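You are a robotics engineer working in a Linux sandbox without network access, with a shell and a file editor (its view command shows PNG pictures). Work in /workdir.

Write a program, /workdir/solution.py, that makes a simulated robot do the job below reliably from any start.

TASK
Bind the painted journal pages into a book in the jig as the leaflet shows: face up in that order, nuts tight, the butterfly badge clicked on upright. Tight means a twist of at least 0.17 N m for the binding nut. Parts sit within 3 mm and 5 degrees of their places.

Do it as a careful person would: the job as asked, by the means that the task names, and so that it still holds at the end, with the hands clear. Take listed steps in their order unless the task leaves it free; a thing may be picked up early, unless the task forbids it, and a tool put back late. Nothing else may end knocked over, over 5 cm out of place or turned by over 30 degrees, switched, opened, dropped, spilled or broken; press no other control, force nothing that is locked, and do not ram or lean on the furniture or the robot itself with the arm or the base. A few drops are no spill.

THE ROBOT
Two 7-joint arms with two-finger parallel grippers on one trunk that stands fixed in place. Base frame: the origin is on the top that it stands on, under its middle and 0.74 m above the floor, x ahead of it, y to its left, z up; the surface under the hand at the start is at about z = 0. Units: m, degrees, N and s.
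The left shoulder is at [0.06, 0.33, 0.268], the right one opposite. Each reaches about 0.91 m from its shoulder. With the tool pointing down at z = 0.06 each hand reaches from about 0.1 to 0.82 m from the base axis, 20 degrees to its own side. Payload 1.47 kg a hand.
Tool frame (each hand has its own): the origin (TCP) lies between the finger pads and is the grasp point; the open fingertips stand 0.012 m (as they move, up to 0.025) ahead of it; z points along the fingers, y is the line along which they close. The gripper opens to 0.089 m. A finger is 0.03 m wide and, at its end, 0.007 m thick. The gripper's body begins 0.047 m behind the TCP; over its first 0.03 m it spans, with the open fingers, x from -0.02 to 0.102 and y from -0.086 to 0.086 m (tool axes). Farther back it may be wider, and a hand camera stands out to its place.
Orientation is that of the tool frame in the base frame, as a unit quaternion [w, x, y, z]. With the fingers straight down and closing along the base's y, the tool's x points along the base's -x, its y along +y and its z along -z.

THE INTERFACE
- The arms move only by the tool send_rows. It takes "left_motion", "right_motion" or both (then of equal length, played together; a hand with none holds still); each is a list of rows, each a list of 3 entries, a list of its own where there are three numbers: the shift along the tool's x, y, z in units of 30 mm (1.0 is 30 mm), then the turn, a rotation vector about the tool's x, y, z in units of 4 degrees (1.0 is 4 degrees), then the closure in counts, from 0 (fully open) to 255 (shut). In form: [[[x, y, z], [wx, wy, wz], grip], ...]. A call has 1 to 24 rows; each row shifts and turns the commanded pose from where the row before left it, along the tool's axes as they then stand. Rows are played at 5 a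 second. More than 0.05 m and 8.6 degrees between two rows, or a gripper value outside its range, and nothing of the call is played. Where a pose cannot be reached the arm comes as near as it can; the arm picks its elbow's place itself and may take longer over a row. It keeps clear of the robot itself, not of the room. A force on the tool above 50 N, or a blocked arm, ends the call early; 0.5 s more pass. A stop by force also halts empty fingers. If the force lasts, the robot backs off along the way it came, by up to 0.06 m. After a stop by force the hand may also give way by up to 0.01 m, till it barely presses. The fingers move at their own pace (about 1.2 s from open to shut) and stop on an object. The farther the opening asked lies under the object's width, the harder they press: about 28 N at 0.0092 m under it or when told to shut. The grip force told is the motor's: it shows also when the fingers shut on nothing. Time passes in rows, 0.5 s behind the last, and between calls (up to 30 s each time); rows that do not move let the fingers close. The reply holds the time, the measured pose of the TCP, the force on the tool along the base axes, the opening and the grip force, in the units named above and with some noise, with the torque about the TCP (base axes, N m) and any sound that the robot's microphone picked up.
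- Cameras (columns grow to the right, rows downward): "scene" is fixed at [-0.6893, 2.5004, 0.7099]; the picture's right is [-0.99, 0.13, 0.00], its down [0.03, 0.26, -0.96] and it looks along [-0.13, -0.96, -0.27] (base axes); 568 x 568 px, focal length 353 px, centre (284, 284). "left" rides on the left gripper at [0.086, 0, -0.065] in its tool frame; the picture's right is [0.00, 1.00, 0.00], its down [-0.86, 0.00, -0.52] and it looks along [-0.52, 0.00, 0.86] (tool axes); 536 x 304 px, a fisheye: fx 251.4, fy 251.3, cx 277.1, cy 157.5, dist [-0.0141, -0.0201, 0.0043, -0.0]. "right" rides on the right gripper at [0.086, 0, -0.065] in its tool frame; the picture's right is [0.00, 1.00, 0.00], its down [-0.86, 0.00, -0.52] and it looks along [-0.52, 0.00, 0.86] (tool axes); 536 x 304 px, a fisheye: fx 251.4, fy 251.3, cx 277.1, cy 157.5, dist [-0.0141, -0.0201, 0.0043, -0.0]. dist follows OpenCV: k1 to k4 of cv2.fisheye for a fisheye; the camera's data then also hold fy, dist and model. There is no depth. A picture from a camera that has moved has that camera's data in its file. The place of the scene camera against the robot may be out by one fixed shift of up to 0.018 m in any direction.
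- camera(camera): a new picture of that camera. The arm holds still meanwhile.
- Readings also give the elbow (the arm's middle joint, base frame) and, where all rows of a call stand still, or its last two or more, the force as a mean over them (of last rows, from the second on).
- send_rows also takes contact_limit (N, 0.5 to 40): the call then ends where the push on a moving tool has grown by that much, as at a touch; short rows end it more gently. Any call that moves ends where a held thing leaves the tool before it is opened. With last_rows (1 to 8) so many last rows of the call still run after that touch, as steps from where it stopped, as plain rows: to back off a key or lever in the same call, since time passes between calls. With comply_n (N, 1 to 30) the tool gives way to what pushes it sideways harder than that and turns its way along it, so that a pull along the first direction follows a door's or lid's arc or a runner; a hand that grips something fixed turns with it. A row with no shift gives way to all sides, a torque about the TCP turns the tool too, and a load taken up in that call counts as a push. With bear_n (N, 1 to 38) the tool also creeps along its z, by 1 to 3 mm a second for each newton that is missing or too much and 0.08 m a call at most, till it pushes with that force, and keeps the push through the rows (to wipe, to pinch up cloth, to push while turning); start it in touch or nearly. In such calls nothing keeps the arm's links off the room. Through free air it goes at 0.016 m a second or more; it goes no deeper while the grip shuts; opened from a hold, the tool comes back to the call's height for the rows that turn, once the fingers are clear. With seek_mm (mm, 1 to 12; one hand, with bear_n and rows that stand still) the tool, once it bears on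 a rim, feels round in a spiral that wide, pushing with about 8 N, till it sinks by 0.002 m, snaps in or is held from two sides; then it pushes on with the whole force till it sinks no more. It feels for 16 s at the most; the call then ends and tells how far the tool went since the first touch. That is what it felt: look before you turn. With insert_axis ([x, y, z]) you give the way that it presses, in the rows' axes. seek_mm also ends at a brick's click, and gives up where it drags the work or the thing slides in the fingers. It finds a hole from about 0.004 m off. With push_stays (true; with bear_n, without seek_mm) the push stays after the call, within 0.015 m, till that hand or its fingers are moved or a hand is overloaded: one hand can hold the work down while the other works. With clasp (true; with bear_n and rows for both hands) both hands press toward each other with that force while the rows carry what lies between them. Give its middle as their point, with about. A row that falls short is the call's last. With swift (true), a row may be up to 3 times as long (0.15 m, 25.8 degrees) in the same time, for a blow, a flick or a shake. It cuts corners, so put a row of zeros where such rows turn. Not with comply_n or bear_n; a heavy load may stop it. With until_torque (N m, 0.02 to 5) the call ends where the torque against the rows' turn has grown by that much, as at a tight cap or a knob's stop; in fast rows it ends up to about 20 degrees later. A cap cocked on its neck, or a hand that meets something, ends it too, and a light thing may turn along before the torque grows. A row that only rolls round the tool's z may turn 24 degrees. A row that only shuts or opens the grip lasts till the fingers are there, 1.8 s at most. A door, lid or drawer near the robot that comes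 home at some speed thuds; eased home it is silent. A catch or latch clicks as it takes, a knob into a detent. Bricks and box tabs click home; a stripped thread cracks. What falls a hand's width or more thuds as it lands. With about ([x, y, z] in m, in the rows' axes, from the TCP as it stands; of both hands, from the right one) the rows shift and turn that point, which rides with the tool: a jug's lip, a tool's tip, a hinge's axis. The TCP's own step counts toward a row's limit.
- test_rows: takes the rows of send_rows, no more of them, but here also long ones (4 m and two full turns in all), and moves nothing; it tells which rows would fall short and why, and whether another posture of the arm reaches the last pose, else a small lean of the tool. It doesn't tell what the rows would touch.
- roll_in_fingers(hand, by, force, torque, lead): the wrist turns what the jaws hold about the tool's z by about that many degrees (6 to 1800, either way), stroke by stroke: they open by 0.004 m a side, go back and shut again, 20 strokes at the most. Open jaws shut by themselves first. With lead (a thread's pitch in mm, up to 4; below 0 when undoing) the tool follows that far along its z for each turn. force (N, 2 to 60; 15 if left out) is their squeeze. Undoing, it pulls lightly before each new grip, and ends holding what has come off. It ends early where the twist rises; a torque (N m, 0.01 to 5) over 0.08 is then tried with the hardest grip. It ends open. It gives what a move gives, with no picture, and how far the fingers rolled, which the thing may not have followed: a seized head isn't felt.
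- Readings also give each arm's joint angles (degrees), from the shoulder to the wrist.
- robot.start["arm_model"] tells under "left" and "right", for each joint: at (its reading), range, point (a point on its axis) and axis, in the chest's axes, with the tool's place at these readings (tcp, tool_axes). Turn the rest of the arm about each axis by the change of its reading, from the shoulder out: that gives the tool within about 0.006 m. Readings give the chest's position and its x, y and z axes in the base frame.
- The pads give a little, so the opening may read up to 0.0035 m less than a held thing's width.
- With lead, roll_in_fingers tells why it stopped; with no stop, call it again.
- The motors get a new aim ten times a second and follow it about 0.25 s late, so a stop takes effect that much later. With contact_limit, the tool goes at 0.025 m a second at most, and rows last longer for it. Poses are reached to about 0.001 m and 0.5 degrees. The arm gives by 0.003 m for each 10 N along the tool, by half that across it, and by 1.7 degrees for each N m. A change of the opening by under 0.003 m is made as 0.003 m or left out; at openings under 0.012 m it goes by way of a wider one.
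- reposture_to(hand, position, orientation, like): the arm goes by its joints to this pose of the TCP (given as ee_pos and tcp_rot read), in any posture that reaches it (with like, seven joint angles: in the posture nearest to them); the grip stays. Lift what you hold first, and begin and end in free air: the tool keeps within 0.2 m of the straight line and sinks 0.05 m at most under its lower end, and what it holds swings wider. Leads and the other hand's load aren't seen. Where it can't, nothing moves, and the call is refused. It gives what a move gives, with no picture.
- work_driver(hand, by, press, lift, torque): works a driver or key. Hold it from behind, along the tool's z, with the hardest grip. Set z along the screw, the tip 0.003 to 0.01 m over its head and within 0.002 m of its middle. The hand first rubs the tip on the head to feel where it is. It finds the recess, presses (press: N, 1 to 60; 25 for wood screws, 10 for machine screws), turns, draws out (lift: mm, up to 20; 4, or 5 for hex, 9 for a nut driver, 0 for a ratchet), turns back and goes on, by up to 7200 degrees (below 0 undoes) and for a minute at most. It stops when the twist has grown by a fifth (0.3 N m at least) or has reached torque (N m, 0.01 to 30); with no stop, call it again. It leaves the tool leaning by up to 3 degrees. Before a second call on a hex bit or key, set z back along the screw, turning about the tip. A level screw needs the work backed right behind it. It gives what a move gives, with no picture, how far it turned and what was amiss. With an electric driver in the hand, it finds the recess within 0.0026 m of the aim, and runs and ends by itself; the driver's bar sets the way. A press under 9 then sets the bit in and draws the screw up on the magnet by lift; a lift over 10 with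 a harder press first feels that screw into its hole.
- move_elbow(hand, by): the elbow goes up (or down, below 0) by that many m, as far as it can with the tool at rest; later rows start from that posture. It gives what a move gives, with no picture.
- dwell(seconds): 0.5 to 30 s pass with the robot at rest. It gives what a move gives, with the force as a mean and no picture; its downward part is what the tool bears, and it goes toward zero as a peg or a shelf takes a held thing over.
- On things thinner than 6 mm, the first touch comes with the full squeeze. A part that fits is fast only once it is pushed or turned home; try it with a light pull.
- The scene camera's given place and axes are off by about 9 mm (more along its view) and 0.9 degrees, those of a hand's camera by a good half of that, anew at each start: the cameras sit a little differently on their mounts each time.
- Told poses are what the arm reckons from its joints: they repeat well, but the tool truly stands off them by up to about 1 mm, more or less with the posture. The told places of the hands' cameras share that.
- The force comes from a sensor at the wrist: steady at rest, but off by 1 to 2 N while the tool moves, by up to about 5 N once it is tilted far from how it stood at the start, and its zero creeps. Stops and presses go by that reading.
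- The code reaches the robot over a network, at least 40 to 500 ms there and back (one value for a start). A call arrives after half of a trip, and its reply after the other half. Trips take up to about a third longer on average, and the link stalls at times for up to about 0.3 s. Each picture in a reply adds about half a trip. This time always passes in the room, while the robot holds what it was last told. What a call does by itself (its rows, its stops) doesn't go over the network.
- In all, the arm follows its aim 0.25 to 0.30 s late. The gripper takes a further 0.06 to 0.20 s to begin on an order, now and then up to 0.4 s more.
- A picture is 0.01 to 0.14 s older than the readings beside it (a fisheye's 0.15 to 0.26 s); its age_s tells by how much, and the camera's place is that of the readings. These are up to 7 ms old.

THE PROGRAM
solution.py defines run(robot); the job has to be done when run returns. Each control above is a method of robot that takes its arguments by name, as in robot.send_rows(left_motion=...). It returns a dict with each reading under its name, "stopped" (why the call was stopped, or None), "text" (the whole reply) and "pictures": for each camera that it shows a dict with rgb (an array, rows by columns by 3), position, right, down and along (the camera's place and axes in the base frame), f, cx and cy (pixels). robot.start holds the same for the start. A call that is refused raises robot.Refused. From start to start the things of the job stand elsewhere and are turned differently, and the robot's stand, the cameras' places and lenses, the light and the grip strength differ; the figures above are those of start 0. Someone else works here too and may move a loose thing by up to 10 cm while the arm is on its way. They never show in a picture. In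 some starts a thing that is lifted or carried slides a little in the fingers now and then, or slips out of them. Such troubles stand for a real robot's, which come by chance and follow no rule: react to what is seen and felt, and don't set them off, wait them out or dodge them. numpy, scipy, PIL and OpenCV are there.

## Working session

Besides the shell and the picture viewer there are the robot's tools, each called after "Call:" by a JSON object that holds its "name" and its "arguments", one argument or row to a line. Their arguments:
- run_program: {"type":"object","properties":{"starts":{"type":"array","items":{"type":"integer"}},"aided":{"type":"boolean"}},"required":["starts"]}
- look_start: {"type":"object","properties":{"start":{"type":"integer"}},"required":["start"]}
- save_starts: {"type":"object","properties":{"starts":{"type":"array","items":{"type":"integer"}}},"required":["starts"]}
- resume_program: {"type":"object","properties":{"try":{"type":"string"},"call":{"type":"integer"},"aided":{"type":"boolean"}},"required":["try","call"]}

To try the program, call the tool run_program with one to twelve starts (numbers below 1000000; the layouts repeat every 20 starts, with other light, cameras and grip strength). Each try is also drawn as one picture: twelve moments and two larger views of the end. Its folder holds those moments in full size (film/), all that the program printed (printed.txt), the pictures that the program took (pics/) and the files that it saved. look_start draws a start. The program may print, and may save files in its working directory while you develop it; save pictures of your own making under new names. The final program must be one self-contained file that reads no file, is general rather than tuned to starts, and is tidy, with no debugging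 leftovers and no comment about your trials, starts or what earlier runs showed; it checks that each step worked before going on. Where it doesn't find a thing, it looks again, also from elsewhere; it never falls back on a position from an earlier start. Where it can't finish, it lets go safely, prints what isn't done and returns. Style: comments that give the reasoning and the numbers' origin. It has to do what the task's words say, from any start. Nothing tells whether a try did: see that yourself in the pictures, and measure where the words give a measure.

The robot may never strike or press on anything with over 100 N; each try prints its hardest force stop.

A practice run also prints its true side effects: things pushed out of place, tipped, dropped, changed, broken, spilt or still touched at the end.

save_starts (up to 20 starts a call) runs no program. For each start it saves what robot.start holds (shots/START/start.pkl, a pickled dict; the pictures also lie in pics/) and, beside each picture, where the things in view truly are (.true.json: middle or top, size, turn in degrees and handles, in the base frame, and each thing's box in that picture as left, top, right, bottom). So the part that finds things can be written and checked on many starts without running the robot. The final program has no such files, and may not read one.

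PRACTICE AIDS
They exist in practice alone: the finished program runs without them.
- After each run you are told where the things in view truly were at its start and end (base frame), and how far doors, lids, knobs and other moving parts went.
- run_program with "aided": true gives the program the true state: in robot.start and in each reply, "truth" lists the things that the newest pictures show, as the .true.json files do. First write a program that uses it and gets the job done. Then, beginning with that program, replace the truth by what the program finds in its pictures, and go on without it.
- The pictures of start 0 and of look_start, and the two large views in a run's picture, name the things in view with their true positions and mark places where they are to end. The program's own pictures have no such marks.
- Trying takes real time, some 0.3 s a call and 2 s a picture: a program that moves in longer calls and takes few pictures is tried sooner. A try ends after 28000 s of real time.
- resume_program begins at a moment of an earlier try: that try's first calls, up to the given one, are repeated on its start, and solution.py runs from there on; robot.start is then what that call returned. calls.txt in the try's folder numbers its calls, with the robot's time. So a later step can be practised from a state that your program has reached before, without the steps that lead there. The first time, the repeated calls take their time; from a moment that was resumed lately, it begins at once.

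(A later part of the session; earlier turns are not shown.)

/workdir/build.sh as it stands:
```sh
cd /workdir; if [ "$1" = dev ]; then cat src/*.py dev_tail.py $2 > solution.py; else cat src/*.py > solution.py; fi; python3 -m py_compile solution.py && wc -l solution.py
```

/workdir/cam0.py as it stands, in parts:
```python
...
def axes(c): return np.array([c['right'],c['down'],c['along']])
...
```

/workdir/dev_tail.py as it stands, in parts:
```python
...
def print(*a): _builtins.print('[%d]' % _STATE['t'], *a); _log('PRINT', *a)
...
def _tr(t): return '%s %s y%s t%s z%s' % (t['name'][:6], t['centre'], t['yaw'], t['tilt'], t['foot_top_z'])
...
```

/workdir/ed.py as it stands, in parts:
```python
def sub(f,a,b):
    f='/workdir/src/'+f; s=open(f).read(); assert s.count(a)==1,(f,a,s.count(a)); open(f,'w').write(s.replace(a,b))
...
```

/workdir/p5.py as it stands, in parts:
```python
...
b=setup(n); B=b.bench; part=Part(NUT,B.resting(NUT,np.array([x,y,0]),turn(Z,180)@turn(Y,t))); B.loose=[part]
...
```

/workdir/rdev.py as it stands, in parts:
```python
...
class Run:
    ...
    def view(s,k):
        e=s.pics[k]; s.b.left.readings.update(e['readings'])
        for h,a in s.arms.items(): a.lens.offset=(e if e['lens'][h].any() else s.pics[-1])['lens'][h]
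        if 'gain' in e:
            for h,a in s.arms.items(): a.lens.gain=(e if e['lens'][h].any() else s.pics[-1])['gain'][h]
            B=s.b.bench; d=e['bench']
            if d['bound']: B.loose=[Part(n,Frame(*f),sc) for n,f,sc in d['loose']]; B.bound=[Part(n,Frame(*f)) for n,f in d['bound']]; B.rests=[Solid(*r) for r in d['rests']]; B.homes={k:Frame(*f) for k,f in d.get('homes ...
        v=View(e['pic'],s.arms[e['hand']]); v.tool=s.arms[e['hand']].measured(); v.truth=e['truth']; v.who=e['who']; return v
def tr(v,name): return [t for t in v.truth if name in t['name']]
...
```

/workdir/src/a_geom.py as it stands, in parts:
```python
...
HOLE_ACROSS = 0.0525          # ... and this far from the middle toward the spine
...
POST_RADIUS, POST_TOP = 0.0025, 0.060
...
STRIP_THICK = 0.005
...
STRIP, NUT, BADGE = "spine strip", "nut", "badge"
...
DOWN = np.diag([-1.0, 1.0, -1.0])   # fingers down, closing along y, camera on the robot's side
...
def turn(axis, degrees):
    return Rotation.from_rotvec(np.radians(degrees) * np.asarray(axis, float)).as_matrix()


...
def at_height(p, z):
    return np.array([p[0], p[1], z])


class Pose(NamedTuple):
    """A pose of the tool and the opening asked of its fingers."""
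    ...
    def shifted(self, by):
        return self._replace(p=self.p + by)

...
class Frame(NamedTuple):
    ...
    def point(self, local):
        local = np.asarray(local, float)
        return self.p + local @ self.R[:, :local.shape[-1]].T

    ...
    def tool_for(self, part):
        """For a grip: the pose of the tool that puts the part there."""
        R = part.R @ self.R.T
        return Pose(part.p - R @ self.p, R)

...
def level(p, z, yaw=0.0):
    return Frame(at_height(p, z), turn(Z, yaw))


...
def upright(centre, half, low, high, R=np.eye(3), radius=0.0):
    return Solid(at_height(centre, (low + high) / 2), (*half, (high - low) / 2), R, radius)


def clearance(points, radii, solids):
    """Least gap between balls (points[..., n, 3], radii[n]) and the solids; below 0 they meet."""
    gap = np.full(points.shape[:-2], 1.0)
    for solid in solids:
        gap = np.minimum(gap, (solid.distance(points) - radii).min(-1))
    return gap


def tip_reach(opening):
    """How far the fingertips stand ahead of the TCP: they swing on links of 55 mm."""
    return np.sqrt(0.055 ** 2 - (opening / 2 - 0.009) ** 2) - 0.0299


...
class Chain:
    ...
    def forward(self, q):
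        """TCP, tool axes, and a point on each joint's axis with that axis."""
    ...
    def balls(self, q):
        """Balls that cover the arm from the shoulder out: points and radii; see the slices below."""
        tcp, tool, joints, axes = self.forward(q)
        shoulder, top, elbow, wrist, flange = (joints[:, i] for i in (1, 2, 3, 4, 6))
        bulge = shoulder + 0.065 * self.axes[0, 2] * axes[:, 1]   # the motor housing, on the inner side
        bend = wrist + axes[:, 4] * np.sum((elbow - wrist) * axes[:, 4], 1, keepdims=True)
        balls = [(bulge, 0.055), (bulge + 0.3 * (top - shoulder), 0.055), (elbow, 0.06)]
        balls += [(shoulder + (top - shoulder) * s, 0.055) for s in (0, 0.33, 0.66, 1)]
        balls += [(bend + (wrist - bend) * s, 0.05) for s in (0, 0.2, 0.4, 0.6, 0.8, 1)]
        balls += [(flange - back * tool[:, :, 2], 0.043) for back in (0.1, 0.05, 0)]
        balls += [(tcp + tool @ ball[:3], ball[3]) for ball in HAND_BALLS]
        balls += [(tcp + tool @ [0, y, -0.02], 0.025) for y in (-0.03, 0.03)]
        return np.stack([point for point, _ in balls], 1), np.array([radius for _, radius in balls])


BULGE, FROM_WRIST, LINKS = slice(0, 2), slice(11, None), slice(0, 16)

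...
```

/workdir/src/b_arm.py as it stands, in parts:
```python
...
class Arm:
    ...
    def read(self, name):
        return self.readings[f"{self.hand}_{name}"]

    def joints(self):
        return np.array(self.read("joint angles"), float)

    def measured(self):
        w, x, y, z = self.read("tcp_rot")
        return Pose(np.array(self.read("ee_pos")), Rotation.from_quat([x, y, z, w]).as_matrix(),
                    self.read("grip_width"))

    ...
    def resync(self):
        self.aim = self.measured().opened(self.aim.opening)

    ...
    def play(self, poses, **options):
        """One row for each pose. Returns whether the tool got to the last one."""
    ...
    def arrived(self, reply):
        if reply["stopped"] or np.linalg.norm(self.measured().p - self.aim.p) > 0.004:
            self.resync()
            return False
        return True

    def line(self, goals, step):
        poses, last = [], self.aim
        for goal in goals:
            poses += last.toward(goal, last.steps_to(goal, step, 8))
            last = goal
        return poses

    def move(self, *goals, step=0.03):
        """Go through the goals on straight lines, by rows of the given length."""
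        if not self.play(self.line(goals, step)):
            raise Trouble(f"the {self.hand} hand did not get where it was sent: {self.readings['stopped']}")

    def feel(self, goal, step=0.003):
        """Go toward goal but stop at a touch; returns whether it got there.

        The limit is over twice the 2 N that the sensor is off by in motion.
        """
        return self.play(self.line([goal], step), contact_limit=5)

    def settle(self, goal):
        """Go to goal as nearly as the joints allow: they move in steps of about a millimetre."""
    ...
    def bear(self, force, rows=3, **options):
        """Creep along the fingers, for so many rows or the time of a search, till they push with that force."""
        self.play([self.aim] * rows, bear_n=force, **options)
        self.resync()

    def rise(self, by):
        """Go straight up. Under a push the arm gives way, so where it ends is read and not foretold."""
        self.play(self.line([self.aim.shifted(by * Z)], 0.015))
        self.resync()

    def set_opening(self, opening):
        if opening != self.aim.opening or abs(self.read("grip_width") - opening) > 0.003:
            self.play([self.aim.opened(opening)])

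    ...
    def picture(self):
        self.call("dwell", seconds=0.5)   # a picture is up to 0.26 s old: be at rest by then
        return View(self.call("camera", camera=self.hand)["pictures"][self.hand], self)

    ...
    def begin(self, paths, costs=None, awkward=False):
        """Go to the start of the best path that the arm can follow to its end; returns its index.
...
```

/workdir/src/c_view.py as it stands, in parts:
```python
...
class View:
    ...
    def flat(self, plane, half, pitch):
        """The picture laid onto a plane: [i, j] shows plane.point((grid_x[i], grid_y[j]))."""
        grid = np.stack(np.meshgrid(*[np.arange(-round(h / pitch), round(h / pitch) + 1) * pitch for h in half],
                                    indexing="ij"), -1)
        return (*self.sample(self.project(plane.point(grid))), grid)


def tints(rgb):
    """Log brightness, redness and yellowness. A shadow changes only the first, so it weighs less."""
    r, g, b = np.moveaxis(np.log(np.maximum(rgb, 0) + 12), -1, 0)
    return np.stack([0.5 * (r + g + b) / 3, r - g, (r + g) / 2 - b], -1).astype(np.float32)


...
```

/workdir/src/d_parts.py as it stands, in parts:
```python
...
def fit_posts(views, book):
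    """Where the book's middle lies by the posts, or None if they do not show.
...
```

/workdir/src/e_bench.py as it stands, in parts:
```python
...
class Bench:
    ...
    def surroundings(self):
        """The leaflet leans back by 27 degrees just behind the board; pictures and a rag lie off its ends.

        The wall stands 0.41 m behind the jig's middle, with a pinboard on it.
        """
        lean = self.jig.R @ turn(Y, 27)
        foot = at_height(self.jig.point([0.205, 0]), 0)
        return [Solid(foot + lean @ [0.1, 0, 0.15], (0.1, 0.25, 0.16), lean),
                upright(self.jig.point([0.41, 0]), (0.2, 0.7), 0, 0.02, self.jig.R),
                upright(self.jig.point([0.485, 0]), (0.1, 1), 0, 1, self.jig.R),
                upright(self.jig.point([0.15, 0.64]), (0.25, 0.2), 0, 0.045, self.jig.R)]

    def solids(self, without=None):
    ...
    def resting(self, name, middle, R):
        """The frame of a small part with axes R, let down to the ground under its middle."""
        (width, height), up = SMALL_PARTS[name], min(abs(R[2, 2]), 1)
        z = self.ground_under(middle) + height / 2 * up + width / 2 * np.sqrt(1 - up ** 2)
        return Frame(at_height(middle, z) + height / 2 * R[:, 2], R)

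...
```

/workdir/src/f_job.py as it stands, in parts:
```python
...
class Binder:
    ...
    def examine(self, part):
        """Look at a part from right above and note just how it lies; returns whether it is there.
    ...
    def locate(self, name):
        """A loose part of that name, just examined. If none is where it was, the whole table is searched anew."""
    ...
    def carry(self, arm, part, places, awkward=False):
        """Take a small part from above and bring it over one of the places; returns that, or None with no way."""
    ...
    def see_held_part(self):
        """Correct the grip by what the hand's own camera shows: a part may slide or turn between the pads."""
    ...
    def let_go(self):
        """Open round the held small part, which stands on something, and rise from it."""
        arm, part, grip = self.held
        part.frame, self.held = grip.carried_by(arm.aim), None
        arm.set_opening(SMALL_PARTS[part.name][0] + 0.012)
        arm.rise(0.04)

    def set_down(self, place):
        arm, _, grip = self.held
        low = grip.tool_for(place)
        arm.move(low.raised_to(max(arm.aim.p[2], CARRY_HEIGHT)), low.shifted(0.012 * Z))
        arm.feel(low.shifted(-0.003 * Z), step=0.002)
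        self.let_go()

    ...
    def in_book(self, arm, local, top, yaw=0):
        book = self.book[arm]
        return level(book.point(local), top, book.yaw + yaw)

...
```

View /workdir/view/out.png

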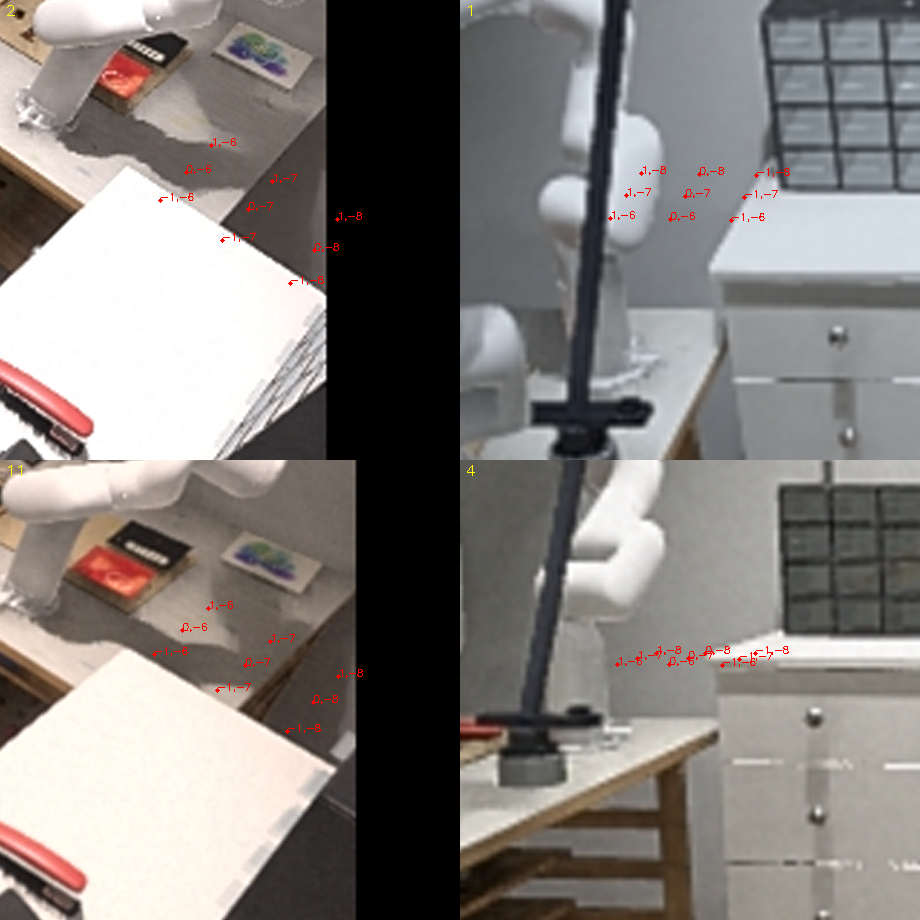

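```bash
cd /workdir && cat > r19.py <<'E'
# least height of a point along the J6 axis, either side, over all recorded postures
import sys,glob; sys.argv=['x']
exec(open('/workdir/rdev.py').read())
R=Run(33,162); v=R.view(28); b=R.b
q=b.right.joints(); tcp,tool,j,ax=b.right.chain.forward(q[None]); print('162 axis6',ax[0,5],'wrist',j[0,4], 'rests',[r.centre for r in b.bench.rests])
out={1:[],-1:[]}
for d in sorted(glob.glob('runs/03[123]_start*/data.pkl')):
    r,s=int(d[5:8]),int(d.split('start')[1].split('/')[0]); R=Run(r,s)
    for k,e in enumerate(R.pics):
        if 'held_sheet' not in e['who']: continue
        R.view(k); a=R.b.right; tcp,tool,j,ax=a.chain.forward(a.joints()[None])
        for sg in (1,-1):
            p=j[0,4]+sg*0.05*ax[0,5]
            out[sg].append((round(float(clearance(p[None],0,R.b.bench.solids())),3),r,s,k))
for sg in out: print(sg,sorted(out[sg])[:14])
E
python3 r19.py; cat p10.py; grep -n "leant\|other arm" runs/030_start129/log.txt | cut -c1-260 | head -4
```

```text
162 axis6 [-0.2294  0.1737  0.9577] wrist [ 0.241  -0.3403  0.1144] rests [array([ 0.2529, -0.355 ,  0.0145]), array([0.4066, 0.3135, 0.0145]), array([0.2513, 0.3168, 0.0145]), array([0.4073, 0.1621, 0.0145]), array([ 0.4088, -0.3542,  0.0145]), array([ 0.2243, -0.1892,  0.0095]), array([ 0.3103, -0.1892,  0.0095])]
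1 [(0.048, 33, 167, 37), (0.06, 33, 167, 36), (0.061, 31, 149, 41), (0.063, 33, 167, 35), (0.075, 31, 149, 40), (0.076, 33, 167, 34), (0.081, 31, 149, 39), (0.083, 31, 149, 38), (0.133, 33, 162, 28), (0.133, 33, 162, 32), (0.133, 33, 162, 36), (0.134, 33, 162, 27), (0.134, 33, 162, 33), (0.135, 33, 162, 31)]
-1 [(0.038, 33, 162, 27), (0.038, 33, 162, 28), (0.038, 33, 162, 32), (0.038, 33, 162, 33), (0.038, 33, 162, 36), (0.039, 33, 162, 31), (0.039, 33, 162, 35), (0.046, 33, 162, 26), (0.048, 33, 162, 30), (0.048, 33, 162, 34), (0.145, 33, 167, 37), (0.146, 31, 140, 49), (0.148, 31, 140, 31), (0.151, 32, 140, 55)]
from pdev import *
for n in map(int,sys.argv[1:]):
    b=setup(n); line='%2d J%s'%(n,b.bench.jig.p[:2])
    for name in list(SHEETS)[1:]:
        part=[p for p in b.bench.loose if p.name==name][0]
        ways=b.ways_to_book(part,b.bench.solids(without=part)); costs=np.array([w[0] for w in ways])
        res=sorted(b.right.postures([w[3] for w in ways],False),key=lambda c:costs[c[1]]-c[0])
        if res:
            qual,i,q=res[0]; w=ways[i][1]
            line+=' | %s %d/%d q%.2f c%.2f a%d %s'%(name[0],len(ways),len({r[1] for r in res}),qual,costs[i],round(1000*part.frame.local(w.under.p)[0]),np.round(q[4:6]).astype(int).tolist())
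        else: line+=' | %s %d NONE'%(name[0],len(ways))
        b.bench.loose.remove(part); b.bench.bound.append(Part(name,level(b.bench.jig.p,b.bench.book_top()+SHEETS[name][1])))
    print(line,flush=True)
195: 211  328.1 take_sheet<<genexpr> send_r l  [0.3856, 0.2208, 0.0734] w 0.0276 F [0.5, 0.2, -0.1]  ['the left wrist leant on something, up to 58 N', 'hardest press of base, trunk or arm so far: 58 N', 'stops so far: 1', 'stopped in row 3 (left hand): the arm
198: 214  332.4 withdraw<take_sheet send_r l  [0.3933, 0.2206, 0.0759] w 0.028 F [0.7, 0.0, -0.1]  ['the left wrist leant on something, up to 22 N', 'hardest press of base, trunk or arm so far: 58 N', 'stops so far: 2', 'stopped in row 4 (left hand): the arm w
200: 215  333.5 make_safe send_r l  [0.3933, 0.2205, 0.0995] w 0.028 F [0.4, 0.1, -0.3]  ['the left wrist leant on something, up to 9 N', 'hardest press of base, trunk or arm so far: 58 N', 'stops so far: 2']
201: 216  334.9 look_at<examine send_r l  [0.3929, 0.2202, 0.1871] w 0.028 F [0.2, 0.2, -0.2]  ['the left wrist leant on something, up to 31 N', 'hardest press of base, trunk or arm so far: 58 N', 'stops so far: 3, the hardest at 50 N', 'stopped in row 2 (left
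```

```bash
cd /workdir && rm -rf src_bak_ctx8 && cp -r src src_bak_ctx8 && cat ed.py && cat p4.py && python3 - <<'E'
from ed import *
sub(A,"""        balls += [(flange - back * tool[:, :, 2], 0.043) for back in (0.1, 0.05, 0)]
""","""        balls += [(wrist - 0.05 * axes[:, 5], 0.038)]   # the wrist's motor stands out to one side
        balls += [(flange - back * tool[:, :, 2], 0.043) for back in (0.1, 0.05, 0)]
""")
sub(A,"slice(11, None), slice(0, 16)","slice(11, None), slice(0, 17)")
sub(B,"""        if reply["stopped"] or np.linalg.norm(self.measured().p - self.aim.p) > 0.004:""",
"""        if reply["stopped"] or "leant on" in reply["text"] or np.linalg.norm(self.measured().p - self.aim.p) > 0.004:""")
sub(E,"""        The wall stands 0.41 m behind the jig's middle, with a pinboard on it.
""","""        The wall stands 0.41 m behind the jig's middle, with a pinboard on it. A cabinet that is
        higher than the table stands at its front right corner.
""")
sub(E,"""                upright(self.jig.point([0.15, 0.64]), (0.25, 0.2), 0, 0.045, self.jig.R)]""",
"""                upright(self.jig.point([0.15, 0.64]), (0.25, 0.2), 0, 0.045, self.jig.R),
                upright(self.jig.point([-0.66, -0.77]), (0.3, 0.3), 0, 0.16, self.jig.R)]""")
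E
(python3 p10.py 0 1 2 3 4 5 6 7 8 9 > o0.txt &  python3 p10.py 10 11 12 13 14 15 16 17 18 19 > o1.txt; wait); cat o0.txt o1.txt
```

```text
def sub(f,a,b):
    f='/workdir/src/'+f; s=open(f).read(); assert s.count(a)==1,(f,a,s.count(a)); open(f,'w').write(s.replace(a,b))
def between(f,a,b,new):
    f='/workdir/src/'+f; s=open(f).read(); assert s.count(a)==1,(f,a,s.count(a)); i=s.index(a); j=s.index(b,i+1) if b else len(s); open(f,'w').write(s[:i]+new+s[j:])
A,B,C,D,E,F='a_geom.py b_arm.py c_view.py d_parts.py e_bench.py f_job.py'.split()
import pdev
from pdev import *
def feas(b,part):
    o=''
    for aw in (False,True):
        for arm in b.arms_for(part):
            if not aw and part.tilt()>1: o+='   -   '; continue
            if aw:
                spot=b.bench.free_place(part.frame.p); tilts=(0,20,40,140,160,180) if part.tilt()>1 else (0,)
                places=[b.bench.resting(part.name,spot,turn(Z,y)@turn(Y,t)) for y in range(0,360,90) for t in tilts]
            else: places=[b.in_book(arm,[-.036,.0525],.067,y) for y in range(0,360,90)]
            t=time.time(); ways=b.small_ways(part,places,aw); rr=[arm.postures([p for _,p in ways],u) for u in (0,1)]; r=rr[0]
            o+=' '+arm.hand[0]+'/'.join('%.2f'%max(c[0] for c in r) if r else '.' for r in rr)
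            if r and not aw: return o
    return o+' spot %s %.1fs'%((spot-b.bench.jig.p)[:2],time.time()-t)
for n in map(int,sys.argv[1:]):
    b=setup(n); B=b.bench; T={}
    for c in ['scene','left','right']:
        for t in json.load(open(f'/workdir/shots/{n}/pics/000_{c}.true.json'))['things']:
            if 'nut' in t['name'] or 'badge' in t['name']: T[tuple(t['centre'])]=t
    B.loose=[]
    for t in T.values():
        nm=NUT if 'nut' in t['name'] else BADGE
        part=Part(nm,B.resting(nm,np.array(t['centre']),turn(Z,180)@turn(Y,t['tilt']) if t['tilt']>5 else np.eye(3))); B.loose=[part]
        if nm==NUT and t['centre'][0]<.19: print(n,nm,t['centre'],t['tilt'],part.middle()[2].round(4),feas(b,part),flush=True)Traceback (most recent call last):
  File "/workdir/p10.py", line 3, in <module>
    b=setup(n); line='%2d J%s'%(n,b.bench.jig.p[:2])
  File "/workdir/pdev.py", line 21, in setup
    b.left.park(); b.right.park()
    ~~~~~~~~~~~^^
  File "<string>", line 549, in park
  File "<string>", line 541, in begin
  File "<string>", line 525, in travel
  File "<string>", line 525, in <genexpr>
  File "<string>", line 505, in swing_to
  File "<string>", line 478, in swing
  File "<string>", line 355, in arrived
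KeyError: 'text'
Traceback (most recent call last):
  File "/workdir/p10.py", line 3, in <module>
    b=setup(n); line='%2d J%s'%(n,b.bench.jig.p[:2])
  File "/workdir/pdev.py", line 21, in setup
    b.left.park(); b.right.park()
    ~~~~~~~~~~~^^
  File "<string>", line 549, in park
  File "<string>", line 541, in begin
  File "<string>", line 525, in travel
  File "<string>", line 525, in <genexpr>
  File "<string>", line 505, in swing_to
  File "<string>", line 478, in swing
  File "<string>", line 355, in arrived
KeyError: 'text'
```

```bash
cd /workdir && cat pdev.py
```

```text
import pickle,glob,sys,types,json,time
exec(''.join(open(f).read() for f in sorted(glob.glob('/workdir/src/*.py'))))
np.set_printoptions(precision=3,suppress=True,linewidth=190)
class Fake:
    class Refused(Exception): pass
    def __init__(s,n): s.start=pickle.load(open(f'/workdir/shots/{n}/start.pkl','rb'))
    def reposture_to(s,hand,position,orientation,like): return {hand+'_ee_pos':position,hand+'_tcp_rot':orientation,hand+'_joint angles':like,'stopped':None}
    def test_rows(s,**k): return {"text":""}
    def send_rows(s,**k): return {"stopped":None}
def setup(n):
    b=Binder(Fake(n)); T={}
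    for c in ['scene','left','right']:
        for t in json.load(open(f'/workdir/shots/{n}/pics/000_{c}.true.json'))['things']: T[(t['name'],tuple(t['centre']))]=t
    T=list(T.values()); J=np.array([t for t in T if t['name']=='binding board'][0]['centre'])-[.045,0,0]
    B=b.bench; B.jig=level(J,REST_TOP); B.bound=[Part('back cover',level(J,.032))]; b.book={a:level(J,POST_TOP) for a in (b.left,b.right)}
    for t in T:
        nm=[k for k in list(SHEETS)[1:]+[STRIP,NUT,BADGE] if k.split()[0] in t['name']]
        if nm:
            nm=nm[0]; z=REST_TOP+SHEETS[nm][1] if nm in SHEETS else .024 if nm==STRIP else (.011 if t['foot_top_z'][0]<.005 else .02)
            p=Part(nm,level(t['centre'],z,t['yaw']+90)); B.loose.append(p); B.note_rests(p)
    b.left.park(); b.right.park()
    return b
```

```bash
cd /workdir && sed -i "s/'stopped':None}/'stopped':None,'text':''}/; s/return {\"stopped\":None}/return {\"stopped\":None,'text':''}/" pdev.py && (python3 p10.py 0 1 2 3 4 5 6 7 8 9 > o0.txt &  python3 p10.py 10 11 12 13 14 15 16 17 18 19 > o1.txt; wait); cat o0.txt o1.txt | sed 's/ q/ /g; s/, /,/g; s/\.00//g'
```

```text
 0 J[ 0.286 -0.07 ] | r 80/74 0.51 c-0.21 a0 [21,102] | y 12/12 0.75 c0.22 a0 [51,26] | t 32/28 0.60 c-0.07 a-18 [111,20] | w 8/6 0.57 c-0.03 a32 [84,42] | f 80/74 0.83 c-0.21 a0 [33,100]
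 1 J[0.286 0.08 ] | r 80/73 0.50 c-0.21 a0 [32,96] | y 12/5 0.70 c0.22 a0 [47,32] | t 56/28 0.66 c-0.19 a0 [98,14] | w 28/28 0.68 c-0.19 a0 [95,27] | f 80/80 0.81 c-0.21 a0 [43,88]
 2 J[ 0.286 -0.02 ] | r 40/38 0.51 c-0.05 a32 [27,98] | y 4/4 0 c0.46 a-47 [51,22] | t 24/21 0.51 c-0.03 a32 [102,21] | w 8/7 0.48 c-0.03 a32 [88,37] | f 40/38 0.58 c-0.05 a32 [37,96]
 3 J[0.286 0.08 ] | r 80/73 0.50 c-0.21 a0 [32,96] | y 12/5 0.70 c0.22 a0 [47,32] | t 56/28 0.66 c-0.19 a0 [98,14] | w 28/28 0.68 c-0.19 a0 [95,27] | f 80/80 0.81 c-0.21 a0 [43,88]
 4 J[ 0.286 -0.02 ] | r 80/78 0.50 c-0.21 a0 [24,100] | y 12/12 0.73 c0.22 a0 [49,26] | t 56/50 0.67 c-0.19 a0 [107,19] | w 28/24 0.70 c-0.19 a0 [91,35] | f 80/78 0.81 c-0.21 a0 [36,96]
 5 J[ 0.236 -0.02 ] | r 80/48 0.44 c-0.05 a32 [22,100] | y 12/6 0.25 c0.31 a18 [51,23] | t 56/27 0.48 c-0.03 a32 [110,17] | w 28/21 0.44 c-0.03 a32 [93,33] | f 80/48 0.50 c-0.05 a32 [35,96]
 6 J[ 0.286 -0.12 ] | r 80/76 0.51 c-0.21 a0 [19,105] | y 12/10 0.75 c0.22 a0 [56,28] | t 56/43 0.71 c-0.19 a0 [105,24] | w 28/28 0.74 c-0.19 a0 [82,46] | f 80/76 0.82 c-0.21 a0 [30,104]
 7 J[ 0.236 -0.12 ] | r 80/60 0.49 c-0.12 a18 [16,105] | y 12/7 0.62 c0.31 a18 [62,28] | t 40/22 0.65 c0.13 a18 [69,10] | w 18/18 0.66 c0.13 a18 [51,26] | f 80/59 0.62 c-0.12 a18 [29,104]
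 8 J[ 0.286 -0.02 ] | r 80/78 0.50 c-0.21 a0 [24,100] | y 12/12 0.73 c0.22 a0 [49,26] | t 56/49 0.67 c-0.19 a0 [107,19] | w 24/20 0.71 c-0.08 a0 [80,31] | f 80/78 0.81 c-0.21 a0 [36,96]
 9 J[ 0.236 -0.07 ] | r 80/52 0.52 c-0.05 a32 [19,102] | y 12/7 0.32 c0.31 a18 [53,23] | t 56/34 0.54 c-0.03 a32 [111,20] | w 28/27 0.57 c-0.03 a32 [88,39] | f 80/52 0.61 c-0.05 a32 [32,100]
10 J[ 0.286 -0.12 ] | r 80/76 0.50 c-0.21 a0 [19,105] | y 12/10 0.75 c0.22 a0 [56,28] | t 56/42 0.71 c-0.19 a0 [105,24] | w 28/28 0.74 c-0.19 a0 [82,46] | f 80/76 0.82 c-0.21 a0 [31,105]
11 J[ 0.286 -0.07 ] | r 80/74 0.50 c-0.21 a0 [21,102] | y 12/12 0.74 c0.22 a0 [51,25] | t 56/51 0.68 c-0.19 a0 [107,21] | w 28/25 0.70 c-0.19 a0 [87,40] | f 80/74 0.81 c-0.21 a0 [33,100]
12 J[ 0.286 -0.02 ] | r 80/78 0.50 c-0.21 a0 [24,100] | y 12/12 0.73 c0.22 a0 [49,26] | t 56/49 0.67 c-0.19 a0 [107,19] | w 28/24 0.70 c-0.19 a0 [91,35] | f 80/78 0.81 c-0.21 a0 [36,96]
13 J[ 0.286 -0.07 ] | r 80/74 0.50 c-0.21 a0 [21,102] | y 12/12 0.74 c0.22 a0 [51,26] | t 44/39 0.70 c-0.08 a0 [91,17] | w 20/17 0.70 c-0.19 a0 [87,40] | f 80/74 0.80 c-0.21 a0 [33,100]
14 J[ 0.236 -0.07 ] | r 80/52 0.51 c-0.05 a32 [19,102] | y 12/7 0.31 c0.31 a18 [55,24] | t 40/34 0.51 c-0.03 a32 [111,20] | w 28/27 0.48 c-0.03 a32 [88,39] | f 80/52 0.59 c-0.05 a32 [32,100]
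15 J[0.286 0.08 ] | r 80/73 0.50 c-0.21 a0 [32,96] | y 12/5 0.70 c0.22 a0 [47,32] | t 52/37 0.66 c-0.19 a0 [98,14] | w 19/19 0.72 c0.04 a0 [64,23] | f 80/80 0.81 c-0.21 a0 [43,88]
16 J[ 0.286 -0.02 ] | r 80/78 0.50 c-0.21 a0 [24,100] | y 12/12 0.73 c0.22 a0 [49,26] | t 56/50 0.67 c-0.19 a0 [107,19] | w 28/24 0.70 c-0.19 a0 [91,35] | f 80/78 0.81 c-0.21 a0 [36,96]
17 J[0.286 0.03 ] | r 80/80 0.50 c-0.21 a0 [27,98] | y 12/5 0.71 c0.22 a0 [50,29] | t 56/39 0.66 c-0.19 a0 [104,16] | w 28/28 0.69 c-0.19 a0 [94,31] | f 80/80 0.81 c-0.21 a0 [39,92]
18 J[ 0.236 -0.07 ] | r 80/52 0.45 c-0.05 a32 [19,102] | y 12/7 0.29 c0.31 a18 [55,24] | t 56/34 0.49 c-0.03 a32 [111,20] | w 28/27 0.45 c-0.03 a32 [88,39] | f 80/52 0.53 c-0.05 a32 [32,100]
19 J[ 0.286 -0.02 ] | r 80/78 0.50 c-0.21 a0 [24,100] | y 12/12 0.73 c0.22 a0 [49,26] | t 56/49 0.67 c-0.19 a0 [107,19] | w 24/20 0.70 c-0.19 a0 [91,35] | f 80/78 0.81 c-0.21 a0 [36,96]
```

```bash
cd /workdir && cat src/c_view.py
```

```text
# ---------------------------------------------------------------------------------------------
# Pictures
# ---------------------------------------------------------------------------------------------
class Lens:
    """What a hand's camera gets wrong."""

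    def __init__(self):
        self.reset()

    def reset(self):
        self.offset = np.zeros(6)             # from its told place: shift (m) and turn (rad), in its own axes
        self.gain = np.ones(3, np.float32)    # takes out its colour cast and that of the light


class View:
    """A hand camera's picture, with the means to go between it and the base frame."""

    def __init__(self, picture, arm):
        self.lens = arm.lens
        self.told_position = np.array(picture["position"], float)
        self.told_axes = np.array([picture["right"], picture["down"], picture["along"]], float).T
        self.focal = np.array([picture["f"], picture["fy"]])
        self.middle = np.array([picture["cx"], picture["cy"]])
        self.distortion = np.array(picture["dist"], float)
        self.rgb = cv2.GaussianBlur(np.asarray(picture["rgb"], np.float32), (0, 0), 0.6)
        self.free = self.unblocked(arm)

    def camera(self, offset=None):
        offset = self.lens.offset if offset is None else offset
        return Frame(self.told_position, self.told_axes).moved(offset)

    def project(self, points, offset=None):
        q = self.camera(offset).local(points)
        radius = np.hypot(q[..., 0], q[..., 1]) + 1e-12
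        angle = np.arctan2(radius, q[..., 2])
        bent = angle * np.polyval([*self.distortion[::-1], 1], angle ** 2)
        return self.middle + self.focal * q[..., :2] * (bent / radius)[..., None]

    def unblocked(self, arm):
        """1 where the picture shows the scene, 0 on the robot and outside the lens's circle."""
        free = np.zeros(self.rgb.shape[:2], np.uint8)
        cv2.circle(free, tuple(int(v) for v in self.middle), int(self.focal[0]), 1, -1)
        hand = arm.measured()
        for finger in finger_points(hand.opening):
            for part in (finger[:40], finger[32:]):
                hull = cv2.convexHull(np.int32(self.project(hand.p + part @ hand.R.T)))
                cv2.fillPoly(free, [hull], 0)
                cv2.polylines(free, [hull], True, 0, 9)
        for some_arm, count in ((arm, FROM_WRIST.start), (arm.other, None)):
            points, radii = some_arm.chain.balls(some_arm.joints()[None])
            for point, radius in zip(points[0, :count], radii):
                q = self.camera().local(point)
                if q[2] > radius:
                    size = self.focal[0] * np.arcsin(radius / np.linalg.norm(q))
                    cv2.circle(free, tuple(int(v) for v in self.project(point)), int(size), 0, -1)
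        return free.astype(np.float32)

    def sample(self, pixels):
        """Colours at an array (rows, columns, 2) of pixels, and whether each shows the scene."""
        u, v = np.float32(np.moveaxis(pixels, -1, 0))
        return (cv2.remap(self.rgb, u, v, cv2.INTER_CUBIC, borderMode=cv2.BORDER_REPLICATE) * self.lens.gain,
                cv2.remap(self.free, u, v, cv2.INTER_LINEAR) > 0.99)

    def flat(self, plane, half, pitch):
        """The picture laid onto a plane: [i, j] shows plane.point((grid_x[i], grid_y[j]))."""
        grid = np.stack(np.meshgrid(*[np.arange(-round(h / pitch), round(h / pitch) + 1) * pitch for h in half],
                                    indexing="ij"), -1)
        return (*self.sample(self.project(plane.point(grid))), grid)


def tints(rgb):
    """Log brightness, redness and yellowness. A shadow changes only the first, so it weighs less."""
    r, g, b = np.moveaxis(np.log(np.maximum(rgb, 0) + 12), -1, 0)
    return np.stack([0.5 * (r + g + b) / 3, r - g, (r + g) / 2 - b], -1).astype(np.float32)


def peaks(score, least, apart):
    """Indices of the local maxima above least, the highest first."""
    top = cv2.dilate(score, np.ones((apart, apart), np.uint8))
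    return sorted(map(tuple, np.argwhere((score >= top) & (score > least))), key=lambda i: -score[i])


def find_rectangles(view, plane, half, reach, yaws, pitch, least=0.5):
    """Rectangles of a known size within reach of plane's origin: (score, frame), the best first.

    Each side counts in three pieces, and each piece up to 1 by the step in colour across it: that
    way one strong edge is not enough, and a piece that is hidden does little harm.
    """
    found = []
    size = np.round(np.array(half) / pitch).astype(int)
    for yaw in yaws:
        frame = Frame(plane.p, plane.R @ turn(Z, yaw))
        span = np.abs(turn(Z, yaw)[:2, :2]) @ reach + half + 3 * pitch
        rgb, free, grid = view.flat(frame, span, pitch)
        colour = tints(rgb)
        score, pieces = 0, 0
        for axis in (0, 1):
            step = np.roll(colour, 1, axis) - np.roll(colour, -1, axis)
            step *= (np.roll(free, 1, axis) & np.roll(free, -1, axis))[..., None]
            count = 3 if size[1 - axis] > size[axis] / 2 else 1
            length = 2 * size[1 - axis] // count
            mean = cv2.blur(step, (length, 1) if axis == 0 else (1, length))
            strength = np.linalg.norm(mean, axis=-1)
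            strength /= strength + 0.1
            for side, along in product((-1, 1), np.arange(count) - count // 2):
                score = score + np.roll(strength, (side * size[axis], along * length), (axis, 1 - axis))
                pieces += 1
        inner = (slice(size[0] + 2, -size[0] - 2), slice(size[1] + 2, -size[1] - 2))
        score, grid = score[inner] / pieces, grid[inner]
        found += [(score[i], Frame(frame.point(grid[i]), frame.R)) for i in peaks(score, least, 9)]
    return strongest(found, 0.012)


def find_discs(view, plane, radius, reach, least=0.3):
    """Discs of a known size within reach of plane's origin: (score, frame), the best first.

    An edge counts as far as it runs round the middle, so that mere pattern scores little.
    """
    pitch = 0.001
    rgb, free, grid = view.flat(plane, np.asarray(reach) + radius + 3 * pitch, pitch)
    colour = cv2.GaussianBlur(tints(rgb), (0, 0), 0.8)
    dx, dy = (np.roll(colour, 1, axis) - np.roll(colour, -1, axis) for axis in (0, 1))
    xx, xy, yy = (np.sum(a * b, -1) * free for a, b in ((dx, dx), (dx, dy), (dy, dy)))
    score, normals = 0, circle(radius, count=24).normals
    for c, s in normals:
        radial = np.sqrt(np.abs(c * c * xx + 2 * c * s * xy + s * s * yy))
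        strength = np.maximum(radial - np.sqrt(np.abs(xx + yy - radial ** 2)), 0)
        shift = (-round(radius * c / pitch), -round(radius * s / pitch))
        score = score + np.roll(strength / (strength + 0.04), shift, (0, 1))
    rim = round(radius / pitch) + 2
    inner = (slice(rim, -rim),) * 2
    score, grid = np.float32(score * free / len(normals))[inner], grid[inner]
    return [(score[i], Frame(plane.point(grid[i]), plane.R)) for i in peaks(score, least, 11)]


def strongest(found, apart):
    kept = []
    for item in sorted(found, key=lambda item: -item[0]):
        if all(np.linalg.norm(item[1].p - other[1].p) > apart for other in kept):
            kept.append(item)
    return kept


class Outline(NamedTuple):
    """Points on the edges of a part's top face, their outward normals, and the depth of the wall below."""
    points: np.ndarray
    normals: np.ndarray
    walls: np.ndarray

    def __add__(self, other):
        return Outline(*[np.concatenate(pair) for pair in zip(self, other)])

    def seen_from(self, frame, camera):
        """The points in the base frame; where a wall faces the camera, its foot is the edge seen."""
        facing = np.sum((frame.local(camera)[:2] - self.points) * self.normals, 1) > 0
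        return np.column_stack([self.points, -self.walls * facing])


def rectangle(half, wall, share=0.9):
    points, normals = [], []
    for axis, side in product((0, 1), (-1, 1)):
        for s in np.linspace(-share, share, max(4, int(half[1 - axis] / 0.0025))):
            points.append(np.roll([side * half[axis], s * half[1 - axis]], axis))
            normals.append(np.roll([side, 0], axis))
    return Outline(np.array(points), np.array(normals, float), np.full(len(points), wall))


def circle(radius, wall=0.0, centre=(0, 0), count=16):
    angles = np.arange(count) * 2 * np.pi / count
    normals = np.column_stack([np.cos(angles), np.sin(angles)])
    return Outline(centre + radius * normals, normals, np.full(count, wall))


def hole(radius, centre=(0, 0), count=16):
    """Seen from above, a hole's edge is its upper rim all round; the normals point into it."""
    rim = circle(radius, 0.0, centre, count)
    return rim._replace(normals=-rim.normals)


def find_edges(view, outline, frame, offset, reach):
    """Look across the outline, up to reach pixels to each side, for the edge that it stands for.

    Coming from the part's own face, that is the first clear edge: stronger ones may lie behind it.
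    """
    local = outline.seen_from(frame, view.camera(offset).p)
    pixels = view.project(frame.point(local), offset)
    tangents = np.column_stack([-outline.normals[:, 1], outline.normals[:, 0], 0 * outline.walls])
    along = view.project(frame.point(local + 0.001 * tangents), offset) - pixels
    across = along[:, ::-1] * [-1, 1] / np.linalg.norm(along, axis=1, keepdims=True)
    steps = np.arange(-reach - 1, reach + 1.1, 0.5)
    rgb, free = view.sample(pixels[:, None] + steps[:, None] * across[:, None])
    slope = np.linalg.norm(rgb[:, 2:] - rgb[:, :-2], axis=-1)
    before, peak, after = slope[:, :-2], slope[:, 1:-1], slope[:, 2:]
    faint = 0.04 * np.median(view.rgb)   # about twice the grain
    clear = (peak >= before) & (peak >= after) & (peak > np.maximum(faint, 0.3 * slope.max(1, keepdims=True)))
    first = np.argmax(clear, 1)
    before, peak, after = (a[np.arange(len(first)), first] for a in (before, peak, after))
    found = free.all(1) & clear.any(1)
    shift = steps[first + 2] + 0.25 * found * (after - before) / (2 * peak - before - after + 1e-6)
    return local, pixels + shift[:, None] * across, across, found * peak ** 2 / (peak ** 2 + faint ** 2), free.all(1)


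def fit(views, outline, frame, spread, lens_spread=None, reaches=(4, 2, 1.5)):
    """Lay an outline onto the edges in the views, starting from frame.

    spread holds how far the six numbers of the pose may be off (0: known). With lens_spread the
    camera's offset is found, too. Returns the frame, the share of the visible outline that lies
    on an edge, and the offset.
    """
    scale = np.concatenate([spread, np.zeros(6) if lens_spread is None else lens_spread])
    first_offset, x = views[0].lens.offset, np.zeros(12)

    def state(x):
        return frame.moved((x * scale)[:6]), first_offset + (x * scale)[6:]

    def misses(x, edges):
        pose, offset = state(x)
        return np.concatenate([np.sum((view.project(pose.point(local), offset) - target) * across, 1)
                               for view, (local, target, across, _, _) in zip(views, edges)])

    for reach in reaches:
        edges = [find_edges(view, outline, *state(x), reach) for view in views]
        weight = np.concatenate([edge[3] for edge in edges])
        for _ in range(4):
            miss = misses(x, edges)
            J = np.column_stack([(misses(x + 1e-3 * e, edges) - miss) / 1e-3 if s else 0 * miss
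                                 for e, s in zip(np.eye(12), scale)])
            # Half a pixel of scatter; points far off the rest lie on some other edge.
            w = weight / 0.5 ** 2 / (1 + (miss / (reach / 3)) ** 2) ** 2
            x = x - np.linalg.solve(J.T @ (w[:, None] * J) + np.eye(12), J.T @ (w * miss) + x)
    visible = sum(edge[4].sum() for edge in edges)
    share = np.sum(weight * (np.abs(misses(x, edges)) < 0.8)) / max(visible, len(weight) / 2)
    return state(x)[0], share, state(x)[1]


def best_fit(views, outline, starts, spread, reaches):
    return max((fit(views, outline, start, spread, reaches=reaches) for start in starts), key=lambda result: result[1])


def flat_spread(shift, degrees):
    return np.array([shift, shift, 0, 0, 0, np.radians(degrees)])


def patch(view, frame, points):
    """The colours at points of a frame's plane, as far as they are visible."""
    rgb, free = view.sample(view.project(frame.point(points)).reshape(1, -1, 2))
    return rgb[free]
```

```bash
cd /workdir && cat > r20.py <<'E'
import sys
args=sys.argv[1:]; sys.argv=['x']
exec(open('/workdir/rdev.py').read())
rows=[]; runs={}
for a in args:
    r,s,k=map(int,a.split(':')); R=runs.setdefault((r,s),Run(r,s)); v=R.view(k); t=tr(v,'strip')[0]
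    rgb,free,grid=v.flat(level(t['centre'],t['foot_top_z'][1]),(0.1,0.08),0.001)
    c=tints(rgb); wood=np.median(c[free],0)
    g=lambda a,lo,hi: np.repeat(np.clip((a-lo)/(hi-lo)*255,0,255)[...,None],3,2)
    rows.append(np.hstack([np.clip(rgb*1.2,0,255),g(c[...,0],1.6,2.8),g(c[...,1],0,.5),g(c[...,2],0,.7),g(c[...,1]-.6*c[...,2],-.1,.25)])*(.5+.5*np.tile(free,(1,5)))[...,None])
    print(a,'strip',c[100,80],'wood',np.percentile(c[free],70,axis=0))
cv2.imwrite('view/out.png',cv2.resize(np.vstack(rows).astype(np.uint8),None,fx=1.3,fy=1.3)[...,::-1])
print(t)
E
python3 r20.py 33:176:92 33:176:55 33:167:103 33:167:92
```

```text
33:176:92 strip [2.2966 0.1975 0.1606] wood [2.5724 0.1175 0.2545]
33:176:55 strip [2.2481 0.2485 0.229 ] wood [2.5697 0.1186 0.2606]
33:167:103 strip [2.3247 0.213  0.2345] wood [2.6025 0.1131 0.2584]
33:167:92 strip [2.3051 0.1839 0.2019] wood [2.5462 0.1101 0.257 ]
{'name': 'spine strip', 'centre': [0.237, -0.022, 0.012], 'size': [0.02, 0.125, 0.005], 'yaw': -90.0, 'tilt': 0, 'foot_top_z': [0.009, 0.014]}
```

View /workdir/view/out.png

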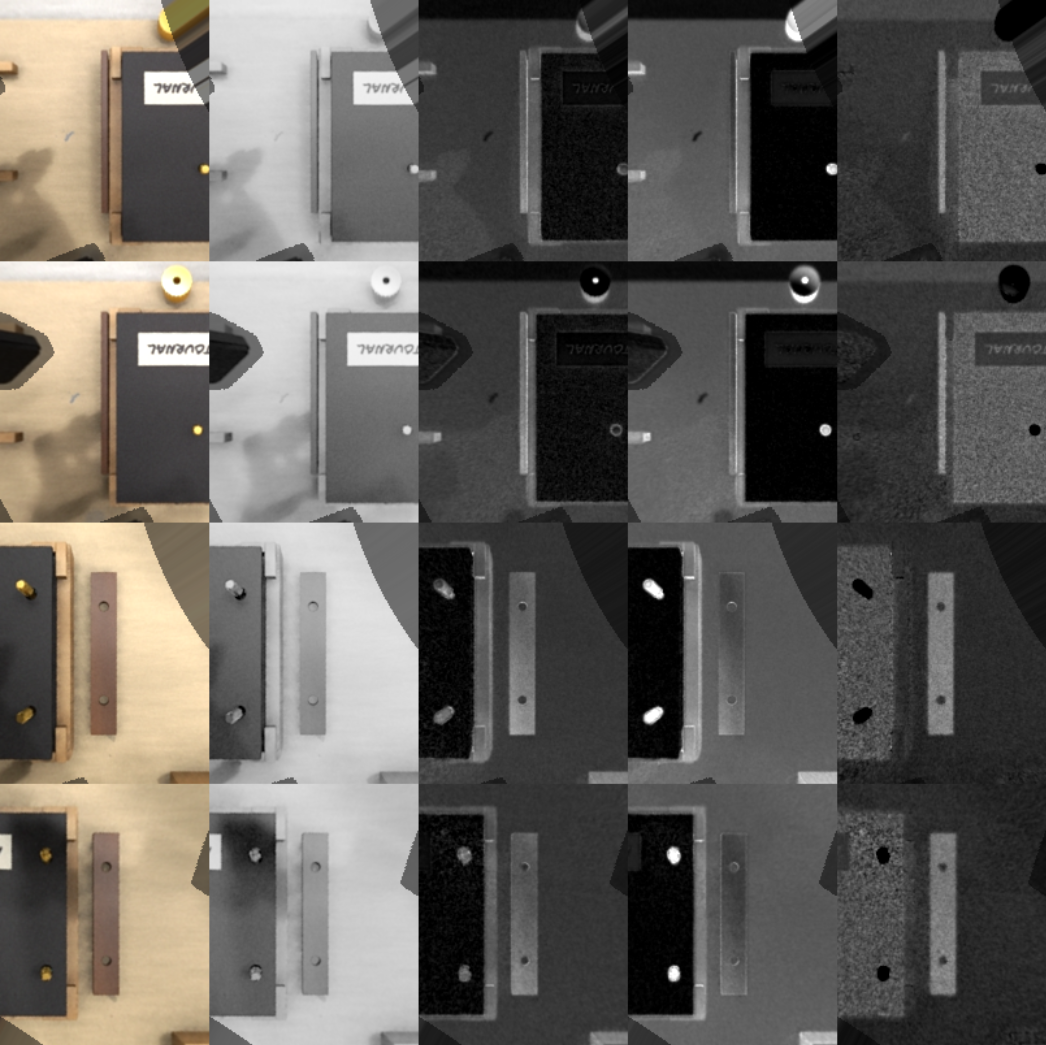

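```bash
cd /workdir && cat dev_drop.py && cat > dev_exp.py <<'E'

def _strip(self):
    self.right.picture()
    return [_tr(t) for t in _STATE['truth'] if 'strip' in t['name']]
def _drag(self, spot, yaw, strokes, force):
    arm = self.right
    touch = Pose(spot + tip_reach(0) * Z, turn(Z, yaw) @ DOWN)
    arm.begin([[touch.shifted(0.04 * Z), touch]])
    arm.move(touch.shifted(0.008 * Z)); arm.set_opening(0)
    arm.bear(force, rows=10); arm.bear(force, rows=5)
    z0 = arm.measured().p[2]
    arm.play(arm.line([arm.aim.shifted(np.array(s)) for s in strokes], 0.002), bear_n=force); arm.resync()
    f = arm.read('force'); z1 = arm.measured().p[2]
    arm.rise(0.04)
    print('drag', strokes[0], force, f, z0, z1, _strip(self))
def _exp(self):
    part = self.locate(STRIP)
    spot = self.bench.jig.point([0.12, -0.19])
    place = self.carry(self.right, part, [self.bench.resting(STRIP, spot, turn(Z, y)) for y in (0, 180)])
    self.set_down(place); print(_strip(self))
    _drag(self, place.p, 0, [(0, 0.02, 0)], 4)
    _drag(self, place.p + [0, .02, 0], 0, [(0, -0.02, 0)], 7)
    # on the shoulder
    self.examine(part)
    arm = self.right
    place = self.carry(arm, part, [self.in_book(arm, [0, HOLE_ACROSS], .055, y) for y in (0, 180)])
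    hover = POST_TOP + STRIP_THICK + 0.004
    arm.move(self.held[2].tool_for(level(place.p - 0.03 * self.book[arm].R[:, 1], hover, place.yaw)))
    posts = fit_posts([self.see_held_part()], self.book[arm]) or self.book[arm]
    yaw = posts.yaw + 180 * round((place.yaw - posts.yaw) / 180)
    arm.settle(self.held[2].tool_for(level(posts.point([0, HOLE_ACROSS]), hover, yaw)))
    arm.feel(arm.aim.shifted(-0.012 * Z), step=0.0015)
    arm.play([arm.aim.shifted(np.array([0.001, 0.0012, 0]))] * 2)
    arm.feel(arm.aim.shifted(-0.005 * Z), step=0.0015)
    self.let_go(); print(_strip(self))
    _drag(self, at_height(posts.point([0, HOLE_ACROSS]), .054), 0, [(0, 0.003, 0), (0, -0.003, 0), (0, 0.003, 0), (0.003, 0, 0), (-0.003, 0, 0), (0.003, 0, 0), (0, 0, 0)], 4)
def _steps(self):
    yield 'find', self.find_everything
    yield 'exp', partial(_exp, self)
Binder.steps = _steps
TRIES = 1
E
sh build.sh dev dev_exp.py
```

```text
# ---- forced drops, to practise the recovery
_DROPPED = set()
_thread = Binder.thread_sheet
def _thread2(self):
    arm, part, grip = self.held
    if part.name not in _DROPPED:
        _DROPPED.add(part.name)
        poses = arm.line(self.waypoints(part, grip), 0.03); k = max(1, int(round(_RNG.uniform(.1, 1) * len(poses))))
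        # the jaws open a little while the hand goes on and dips, so that the sheet slides off the lower finger
        arm.play(poses[:k]); a = arm.aim
        back = -0.045 * (a.R[:, 2] * [1, 1, 0])
        arm.play([a.opened(0.010), a.opened(0.010), a.opened(0.010).shifted(back)]); arm.set_opening(0)
        self.held = arm, part, Frame(grip.p - back @ arm.aim.R, grip.R)
        raise Trouble('forced drop at %d/%d' % (k, len(poses)))
    _thread(self)
Binder.thread_sheet = _thread2
TRIES = 4
def _run(robot):
    global _RNG
    _RNG = np.random.default_rng(int(np.asarray(robot.start['pictures']['left']['rgb']).sum()))
    b = Binder(robot)
    for text, step in list(b.steps())[:6]:
        ok = b.attempt(step); print('done' if ok else 'FAILED', text)
        if not ok and b.bench.jig is None: break
2128 solution.py
```

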